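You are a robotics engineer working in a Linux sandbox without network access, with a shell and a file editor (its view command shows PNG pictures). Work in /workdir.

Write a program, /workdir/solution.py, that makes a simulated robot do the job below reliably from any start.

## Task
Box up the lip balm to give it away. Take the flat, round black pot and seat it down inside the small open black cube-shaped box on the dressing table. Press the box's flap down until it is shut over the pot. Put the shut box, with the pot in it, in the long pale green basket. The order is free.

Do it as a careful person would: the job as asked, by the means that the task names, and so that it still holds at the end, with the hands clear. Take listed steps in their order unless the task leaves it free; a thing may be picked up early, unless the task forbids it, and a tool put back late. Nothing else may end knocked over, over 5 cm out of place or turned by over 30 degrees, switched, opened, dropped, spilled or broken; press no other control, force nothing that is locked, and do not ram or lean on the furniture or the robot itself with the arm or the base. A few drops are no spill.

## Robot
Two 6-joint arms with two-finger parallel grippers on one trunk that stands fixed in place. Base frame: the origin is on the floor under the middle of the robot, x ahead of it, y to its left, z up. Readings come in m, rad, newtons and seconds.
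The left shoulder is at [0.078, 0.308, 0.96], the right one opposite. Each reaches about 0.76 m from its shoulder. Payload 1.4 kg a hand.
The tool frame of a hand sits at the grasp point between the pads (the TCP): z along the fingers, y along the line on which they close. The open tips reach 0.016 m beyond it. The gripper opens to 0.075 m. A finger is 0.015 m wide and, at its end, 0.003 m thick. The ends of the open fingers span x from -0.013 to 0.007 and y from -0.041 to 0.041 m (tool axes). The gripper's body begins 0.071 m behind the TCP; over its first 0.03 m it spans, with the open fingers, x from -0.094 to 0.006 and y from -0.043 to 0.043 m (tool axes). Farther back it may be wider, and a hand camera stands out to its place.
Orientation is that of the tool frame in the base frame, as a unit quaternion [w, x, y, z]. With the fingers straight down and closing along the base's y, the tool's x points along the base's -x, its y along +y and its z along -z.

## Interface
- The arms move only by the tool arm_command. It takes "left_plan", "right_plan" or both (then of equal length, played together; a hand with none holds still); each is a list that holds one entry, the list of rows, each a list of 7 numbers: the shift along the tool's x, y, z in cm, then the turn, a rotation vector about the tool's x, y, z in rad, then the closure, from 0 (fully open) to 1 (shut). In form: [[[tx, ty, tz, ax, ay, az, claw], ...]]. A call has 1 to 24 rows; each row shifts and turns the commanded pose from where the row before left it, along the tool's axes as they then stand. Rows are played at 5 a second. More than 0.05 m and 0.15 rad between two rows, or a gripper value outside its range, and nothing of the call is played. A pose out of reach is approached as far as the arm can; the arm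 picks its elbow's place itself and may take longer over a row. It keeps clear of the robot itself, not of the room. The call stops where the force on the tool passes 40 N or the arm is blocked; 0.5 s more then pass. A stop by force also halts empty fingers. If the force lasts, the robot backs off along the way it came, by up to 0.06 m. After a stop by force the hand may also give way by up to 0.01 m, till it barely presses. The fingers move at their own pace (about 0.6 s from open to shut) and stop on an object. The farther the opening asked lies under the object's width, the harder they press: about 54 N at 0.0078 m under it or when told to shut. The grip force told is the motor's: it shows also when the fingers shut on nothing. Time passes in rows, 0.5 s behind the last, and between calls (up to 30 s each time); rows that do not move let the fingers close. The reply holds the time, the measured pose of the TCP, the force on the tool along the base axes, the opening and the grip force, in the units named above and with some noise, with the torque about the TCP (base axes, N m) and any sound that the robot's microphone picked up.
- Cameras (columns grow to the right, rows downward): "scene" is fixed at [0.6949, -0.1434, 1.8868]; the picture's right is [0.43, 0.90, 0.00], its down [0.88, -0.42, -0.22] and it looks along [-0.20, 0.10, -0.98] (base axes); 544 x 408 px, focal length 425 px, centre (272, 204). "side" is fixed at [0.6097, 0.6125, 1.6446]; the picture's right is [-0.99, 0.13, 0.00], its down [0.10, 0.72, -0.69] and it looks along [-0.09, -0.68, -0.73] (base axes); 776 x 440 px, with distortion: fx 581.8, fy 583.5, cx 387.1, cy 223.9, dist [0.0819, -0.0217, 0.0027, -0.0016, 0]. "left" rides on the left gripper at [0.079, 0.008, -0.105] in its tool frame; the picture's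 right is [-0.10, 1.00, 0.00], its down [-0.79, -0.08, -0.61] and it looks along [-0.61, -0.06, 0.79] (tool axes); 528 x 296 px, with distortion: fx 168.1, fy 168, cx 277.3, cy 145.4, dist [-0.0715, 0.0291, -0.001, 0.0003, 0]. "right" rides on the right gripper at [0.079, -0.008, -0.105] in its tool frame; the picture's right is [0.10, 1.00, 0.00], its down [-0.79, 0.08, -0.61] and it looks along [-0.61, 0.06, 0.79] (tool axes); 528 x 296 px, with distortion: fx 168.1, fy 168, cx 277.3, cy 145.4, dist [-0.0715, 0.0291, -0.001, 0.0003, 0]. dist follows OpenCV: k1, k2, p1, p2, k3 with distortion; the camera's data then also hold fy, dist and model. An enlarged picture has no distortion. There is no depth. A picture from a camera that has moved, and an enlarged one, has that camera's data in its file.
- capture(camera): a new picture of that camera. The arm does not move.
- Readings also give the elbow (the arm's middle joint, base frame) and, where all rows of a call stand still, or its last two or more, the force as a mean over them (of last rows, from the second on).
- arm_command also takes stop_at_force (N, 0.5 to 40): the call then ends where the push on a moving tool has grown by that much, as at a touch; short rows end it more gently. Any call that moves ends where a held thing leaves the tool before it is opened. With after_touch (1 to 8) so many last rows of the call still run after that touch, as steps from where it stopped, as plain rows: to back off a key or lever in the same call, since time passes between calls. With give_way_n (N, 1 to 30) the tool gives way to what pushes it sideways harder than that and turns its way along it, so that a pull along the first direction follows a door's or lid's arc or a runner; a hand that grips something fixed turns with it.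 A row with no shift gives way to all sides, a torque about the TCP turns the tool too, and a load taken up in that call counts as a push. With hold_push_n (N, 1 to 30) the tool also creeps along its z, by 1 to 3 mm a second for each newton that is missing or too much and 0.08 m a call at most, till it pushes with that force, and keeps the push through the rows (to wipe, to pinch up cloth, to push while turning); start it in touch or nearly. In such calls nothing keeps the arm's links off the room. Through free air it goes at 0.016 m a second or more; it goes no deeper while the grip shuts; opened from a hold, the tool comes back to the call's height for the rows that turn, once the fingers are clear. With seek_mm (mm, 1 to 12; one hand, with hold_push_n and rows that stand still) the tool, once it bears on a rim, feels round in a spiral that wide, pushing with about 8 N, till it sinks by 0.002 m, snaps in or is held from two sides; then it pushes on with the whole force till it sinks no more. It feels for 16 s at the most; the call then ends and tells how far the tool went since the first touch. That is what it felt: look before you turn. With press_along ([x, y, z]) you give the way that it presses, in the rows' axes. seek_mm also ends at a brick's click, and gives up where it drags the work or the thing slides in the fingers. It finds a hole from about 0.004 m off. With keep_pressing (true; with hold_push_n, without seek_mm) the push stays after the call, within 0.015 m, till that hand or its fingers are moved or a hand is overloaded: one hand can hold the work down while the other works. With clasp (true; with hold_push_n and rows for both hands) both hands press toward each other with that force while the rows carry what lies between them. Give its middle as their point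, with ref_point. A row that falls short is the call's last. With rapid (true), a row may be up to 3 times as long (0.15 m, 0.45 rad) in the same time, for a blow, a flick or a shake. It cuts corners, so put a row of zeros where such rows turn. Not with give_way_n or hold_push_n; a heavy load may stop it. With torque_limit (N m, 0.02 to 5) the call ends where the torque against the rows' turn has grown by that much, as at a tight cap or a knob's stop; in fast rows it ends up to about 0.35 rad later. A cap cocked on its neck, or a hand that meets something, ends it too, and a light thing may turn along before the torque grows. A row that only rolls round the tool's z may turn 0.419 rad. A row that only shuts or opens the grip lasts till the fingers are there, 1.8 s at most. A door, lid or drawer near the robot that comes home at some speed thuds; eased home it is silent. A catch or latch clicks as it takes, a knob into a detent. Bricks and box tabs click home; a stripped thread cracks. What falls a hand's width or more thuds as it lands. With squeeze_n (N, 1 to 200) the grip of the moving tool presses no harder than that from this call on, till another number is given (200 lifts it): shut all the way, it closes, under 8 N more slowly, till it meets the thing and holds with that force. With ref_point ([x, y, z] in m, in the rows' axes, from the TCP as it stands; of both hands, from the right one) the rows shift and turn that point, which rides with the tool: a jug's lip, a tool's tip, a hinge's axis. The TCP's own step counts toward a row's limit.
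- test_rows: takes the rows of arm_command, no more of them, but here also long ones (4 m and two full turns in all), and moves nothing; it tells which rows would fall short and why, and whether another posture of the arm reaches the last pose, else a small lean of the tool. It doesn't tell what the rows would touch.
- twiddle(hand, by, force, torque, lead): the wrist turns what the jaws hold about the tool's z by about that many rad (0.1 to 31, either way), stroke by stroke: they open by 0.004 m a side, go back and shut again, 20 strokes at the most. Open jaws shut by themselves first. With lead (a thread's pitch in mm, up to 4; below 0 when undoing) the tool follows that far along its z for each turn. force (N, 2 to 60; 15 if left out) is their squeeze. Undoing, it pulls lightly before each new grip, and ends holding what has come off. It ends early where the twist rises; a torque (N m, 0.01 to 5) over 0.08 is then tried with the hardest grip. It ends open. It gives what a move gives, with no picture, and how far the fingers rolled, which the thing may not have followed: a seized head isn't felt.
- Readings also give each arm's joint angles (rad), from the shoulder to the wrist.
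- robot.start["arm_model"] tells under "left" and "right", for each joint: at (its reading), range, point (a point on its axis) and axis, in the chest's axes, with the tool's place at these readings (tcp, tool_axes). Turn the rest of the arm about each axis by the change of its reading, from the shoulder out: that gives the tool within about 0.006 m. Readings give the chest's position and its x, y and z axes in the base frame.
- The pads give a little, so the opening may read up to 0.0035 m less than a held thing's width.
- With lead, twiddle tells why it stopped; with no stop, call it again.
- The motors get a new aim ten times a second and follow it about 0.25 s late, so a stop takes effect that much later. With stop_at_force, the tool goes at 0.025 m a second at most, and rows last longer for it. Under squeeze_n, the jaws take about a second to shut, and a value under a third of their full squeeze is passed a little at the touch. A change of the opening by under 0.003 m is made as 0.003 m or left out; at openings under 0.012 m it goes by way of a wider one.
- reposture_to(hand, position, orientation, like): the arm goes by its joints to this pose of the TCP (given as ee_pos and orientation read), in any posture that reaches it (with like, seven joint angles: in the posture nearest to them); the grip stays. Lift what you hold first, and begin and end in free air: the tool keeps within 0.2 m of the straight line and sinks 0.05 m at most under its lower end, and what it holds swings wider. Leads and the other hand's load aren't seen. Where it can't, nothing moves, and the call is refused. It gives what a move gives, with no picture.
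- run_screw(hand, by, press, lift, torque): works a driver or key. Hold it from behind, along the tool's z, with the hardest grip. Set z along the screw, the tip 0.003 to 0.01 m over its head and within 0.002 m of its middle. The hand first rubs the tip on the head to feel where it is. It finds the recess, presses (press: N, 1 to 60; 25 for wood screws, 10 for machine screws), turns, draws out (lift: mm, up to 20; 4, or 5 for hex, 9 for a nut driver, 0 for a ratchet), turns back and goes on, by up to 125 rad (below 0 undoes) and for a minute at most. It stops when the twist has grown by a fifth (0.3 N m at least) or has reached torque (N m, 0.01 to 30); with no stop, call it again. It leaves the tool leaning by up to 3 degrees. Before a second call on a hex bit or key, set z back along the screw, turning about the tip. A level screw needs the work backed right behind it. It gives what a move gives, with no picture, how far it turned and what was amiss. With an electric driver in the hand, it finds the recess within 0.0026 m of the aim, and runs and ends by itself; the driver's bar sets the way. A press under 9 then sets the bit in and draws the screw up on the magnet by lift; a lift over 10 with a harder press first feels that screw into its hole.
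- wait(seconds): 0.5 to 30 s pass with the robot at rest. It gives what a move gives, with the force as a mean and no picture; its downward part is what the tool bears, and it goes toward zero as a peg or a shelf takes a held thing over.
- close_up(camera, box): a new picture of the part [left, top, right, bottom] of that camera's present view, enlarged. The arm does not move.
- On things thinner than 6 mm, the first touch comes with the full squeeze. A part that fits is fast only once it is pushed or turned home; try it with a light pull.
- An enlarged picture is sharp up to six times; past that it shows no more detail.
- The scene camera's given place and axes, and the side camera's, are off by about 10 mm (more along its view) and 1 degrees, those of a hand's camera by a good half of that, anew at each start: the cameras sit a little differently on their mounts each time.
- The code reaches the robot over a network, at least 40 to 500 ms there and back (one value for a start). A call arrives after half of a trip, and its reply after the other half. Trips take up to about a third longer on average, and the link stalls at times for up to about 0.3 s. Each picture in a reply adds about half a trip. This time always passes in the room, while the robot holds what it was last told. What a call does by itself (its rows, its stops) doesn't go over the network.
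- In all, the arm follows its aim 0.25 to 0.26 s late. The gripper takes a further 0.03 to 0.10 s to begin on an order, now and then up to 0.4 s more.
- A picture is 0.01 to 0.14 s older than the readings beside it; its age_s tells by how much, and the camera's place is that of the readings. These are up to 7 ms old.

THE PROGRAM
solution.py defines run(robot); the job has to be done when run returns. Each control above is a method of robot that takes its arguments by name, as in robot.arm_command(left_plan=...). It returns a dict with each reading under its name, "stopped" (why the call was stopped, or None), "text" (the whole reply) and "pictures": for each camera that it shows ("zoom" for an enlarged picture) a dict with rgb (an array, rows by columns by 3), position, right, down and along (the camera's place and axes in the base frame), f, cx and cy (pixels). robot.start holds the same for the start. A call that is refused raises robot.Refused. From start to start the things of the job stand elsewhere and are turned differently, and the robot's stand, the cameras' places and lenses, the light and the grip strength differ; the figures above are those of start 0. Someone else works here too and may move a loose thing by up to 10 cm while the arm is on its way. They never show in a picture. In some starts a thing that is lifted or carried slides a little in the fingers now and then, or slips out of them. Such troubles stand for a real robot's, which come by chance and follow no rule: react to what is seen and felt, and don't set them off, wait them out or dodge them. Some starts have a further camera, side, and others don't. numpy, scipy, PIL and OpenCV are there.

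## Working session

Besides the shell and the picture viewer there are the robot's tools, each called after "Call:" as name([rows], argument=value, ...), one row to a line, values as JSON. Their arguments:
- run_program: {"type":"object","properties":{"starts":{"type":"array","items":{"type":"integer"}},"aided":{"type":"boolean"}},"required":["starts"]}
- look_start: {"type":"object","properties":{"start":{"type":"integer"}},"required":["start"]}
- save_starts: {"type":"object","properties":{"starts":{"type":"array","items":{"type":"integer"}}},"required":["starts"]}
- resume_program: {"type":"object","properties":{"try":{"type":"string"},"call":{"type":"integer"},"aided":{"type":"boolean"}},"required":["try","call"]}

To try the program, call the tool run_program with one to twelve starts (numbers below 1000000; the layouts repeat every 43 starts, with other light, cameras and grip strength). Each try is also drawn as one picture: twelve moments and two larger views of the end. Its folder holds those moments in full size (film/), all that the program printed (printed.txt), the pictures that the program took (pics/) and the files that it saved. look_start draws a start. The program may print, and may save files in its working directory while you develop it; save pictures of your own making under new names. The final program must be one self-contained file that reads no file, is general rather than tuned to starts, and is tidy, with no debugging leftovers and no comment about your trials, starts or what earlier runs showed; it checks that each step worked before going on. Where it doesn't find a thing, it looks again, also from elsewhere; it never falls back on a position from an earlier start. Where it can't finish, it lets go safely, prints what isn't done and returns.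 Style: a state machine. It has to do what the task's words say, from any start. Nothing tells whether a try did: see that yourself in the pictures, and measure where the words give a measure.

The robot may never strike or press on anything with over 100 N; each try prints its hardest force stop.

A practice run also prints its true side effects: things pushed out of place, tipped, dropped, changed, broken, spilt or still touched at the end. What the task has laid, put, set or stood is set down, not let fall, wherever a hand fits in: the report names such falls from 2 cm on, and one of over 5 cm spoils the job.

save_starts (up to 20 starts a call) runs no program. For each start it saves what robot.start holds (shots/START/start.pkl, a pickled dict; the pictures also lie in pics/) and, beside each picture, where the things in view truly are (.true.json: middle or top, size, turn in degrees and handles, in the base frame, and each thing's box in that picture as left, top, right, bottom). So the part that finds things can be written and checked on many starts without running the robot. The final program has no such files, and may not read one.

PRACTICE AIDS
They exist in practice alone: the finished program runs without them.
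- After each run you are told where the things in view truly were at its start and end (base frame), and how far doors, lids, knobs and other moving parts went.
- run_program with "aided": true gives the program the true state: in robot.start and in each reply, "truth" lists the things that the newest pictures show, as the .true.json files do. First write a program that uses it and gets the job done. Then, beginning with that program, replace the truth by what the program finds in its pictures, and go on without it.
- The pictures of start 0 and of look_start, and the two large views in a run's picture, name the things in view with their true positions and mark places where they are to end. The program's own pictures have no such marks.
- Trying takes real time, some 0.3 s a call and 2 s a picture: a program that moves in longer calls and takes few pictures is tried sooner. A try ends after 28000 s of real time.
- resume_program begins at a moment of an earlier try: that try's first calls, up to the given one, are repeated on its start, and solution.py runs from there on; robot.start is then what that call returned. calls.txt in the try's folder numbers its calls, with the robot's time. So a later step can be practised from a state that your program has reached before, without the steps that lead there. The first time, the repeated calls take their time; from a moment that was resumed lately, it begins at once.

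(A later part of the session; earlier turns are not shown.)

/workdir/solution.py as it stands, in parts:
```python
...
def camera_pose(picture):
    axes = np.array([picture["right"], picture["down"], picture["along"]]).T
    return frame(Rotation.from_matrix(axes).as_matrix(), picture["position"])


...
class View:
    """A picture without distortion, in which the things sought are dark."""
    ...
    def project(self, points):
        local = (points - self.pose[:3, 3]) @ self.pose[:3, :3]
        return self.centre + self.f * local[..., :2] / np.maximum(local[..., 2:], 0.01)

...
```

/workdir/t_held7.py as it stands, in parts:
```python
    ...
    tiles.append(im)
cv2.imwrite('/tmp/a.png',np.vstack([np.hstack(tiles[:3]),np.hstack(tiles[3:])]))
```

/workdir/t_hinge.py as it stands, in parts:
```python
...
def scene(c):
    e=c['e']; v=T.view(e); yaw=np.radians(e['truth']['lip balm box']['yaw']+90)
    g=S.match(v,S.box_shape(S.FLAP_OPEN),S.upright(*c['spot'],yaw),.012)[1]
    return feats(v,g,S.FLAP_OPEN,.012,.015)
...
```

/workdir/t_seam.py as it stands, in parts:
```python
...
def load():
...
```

```bash
cd /workdir && python3 - <<'E'
import cv2,numpy as np,glob,json
from solution import View,camera_pose
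S=[5001,5012,5023,5034,5045,5056,5067,5078,5089,5100,5111,5122]
E=[(.579,-.264),(.702,-.387),(.532,-.15),(.629,-.38),(.611,-.171),(.687,-.353),(.628,-.188),(.666,-.093),(.497,-.233),(.646,-.181),(.651,-.342),(.572,-.281)]
def pic(p):
    j=json.load(open(p[:-4]+'.json')); j['rgb']=cv2.imread(p); return j
T=[]
for s,e in zip(S,E):
    fs=sorted(glob.glob(f'runs/036_start{s}/pics/*.png')); last=max(i for i,f in enumerate(fs) if 'scene' in f)
    best=None
    for f in fs[last+1:]:
        j=pic(f); v=View(j,camera_pose(j)); d=np.linalg.norm(v.project(np.array([[*e,.78]]))[0]-np.array(j['rgb'].shape[1::-1])/2)
        if best is None or d<best[0]: best=d,j['rgb']
    t=cv2.resize(best[1],(272,204)); cv2.putText(t,str(s),(4,18),0,.6,(0,0,255),2); T.append(t)
cv2.imwrite('/tmp/a.png',np.vstack([np.hstack(T[k:k+4]) for k in range(0,12,4)]))
R=[]
for s in (5056,5089,5122):
    row=[]
    for f in sorted(glob.glob(f'runs/036_start{s}/pics/*scene.png'))[1:]:
        j=pic(f); v=View(j,camera_pose(j)); c=v.project(np.array([[.62,-.07,.76]]))[0].astype(int)
        t=cv2.getRectSubPix(j['rgb'],(300,280),(float(c[0]),float(c[1]))); t=cv2.resize(t,(225,210)); cv2.putText(t,f'{s} {f.split("/")[-1][:3]}',(4,204),0,.5,(0,255,255),1); row.append(t)
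    R.append(row)
n=max(map(len,R)); cv2.imwrite('/tmp/b.png',np.vstack([np.hstack(r+[r[0]*0]*(n-len(r))) for r in R])); print(n)
E
```

```text
9
```

View /tmp/a.png

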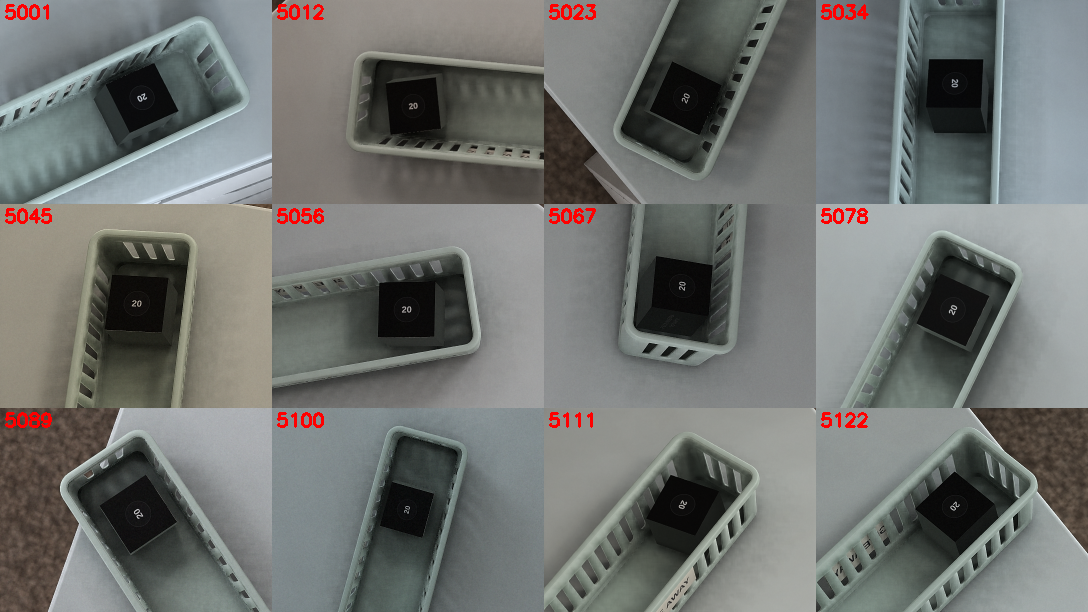

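View /tmp/b.png

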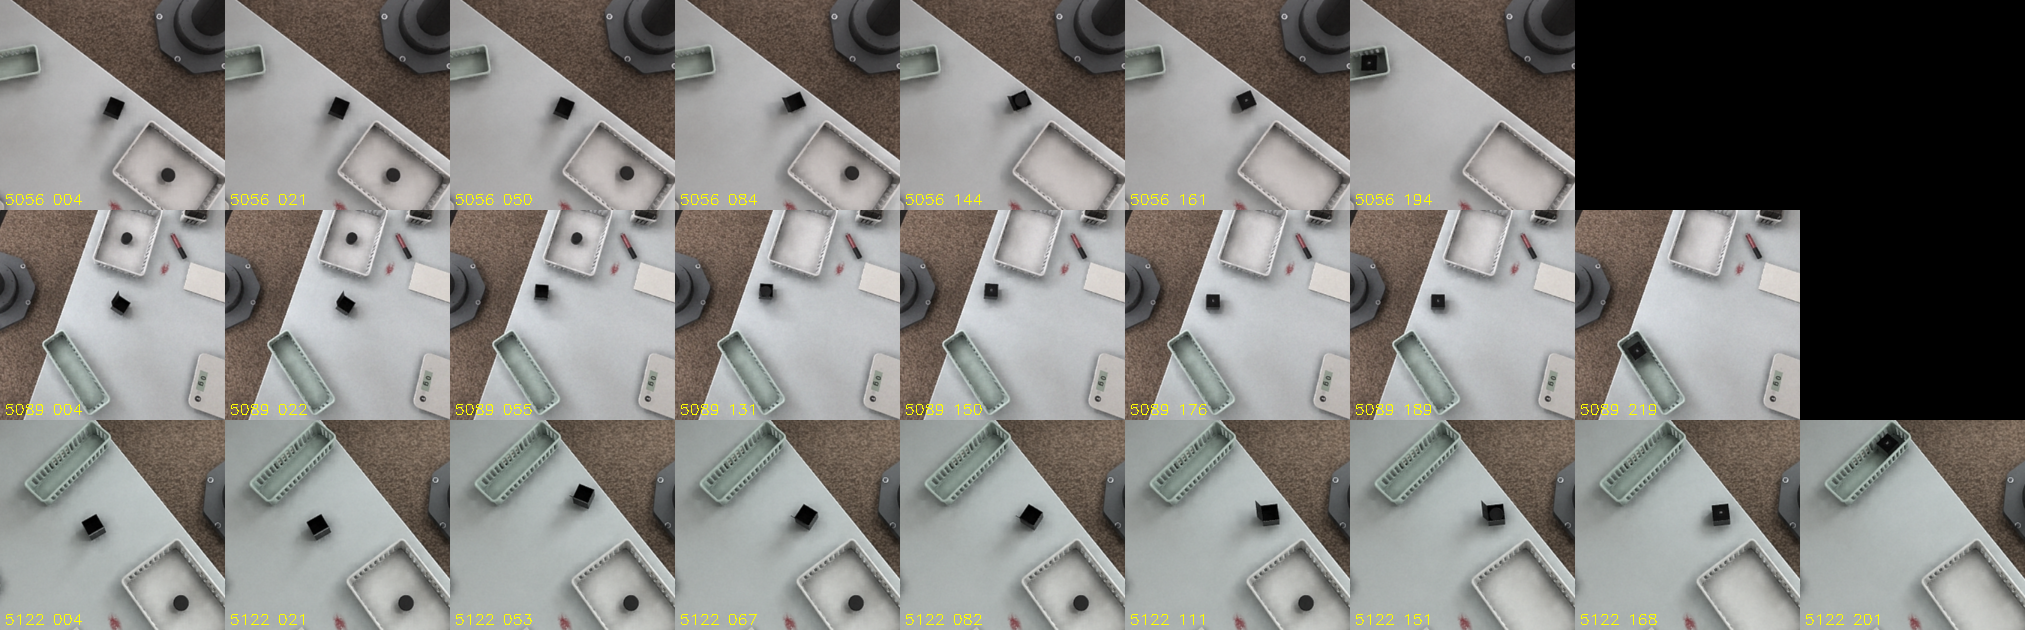

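```bash
cd /workdir && cmp solution.py solution_036.py && cmp solution.py runs/036_start5122/solution.py && grep -n -E "^(import|from) |open\(|print\(" solution.py
```

```text
8:from collections import namedtuple
9:from contextlib import suppress
10:from functools import partial
11:from itertools import compress
13:import cv2
14:import numpy as np
15:from scipy.ndimage import map_coordinates
16:from scipy.spatial.transform import Rotation
1262:                print(f"Setback: {trouble}.")
1458:        print(f"Not done: {'; '.join(step for step, done in steps.items() if not done)}. Last, {self.trouble}.")
1461:        print("Done: the pot is in the shut box, and the box is in the green basket.")
```

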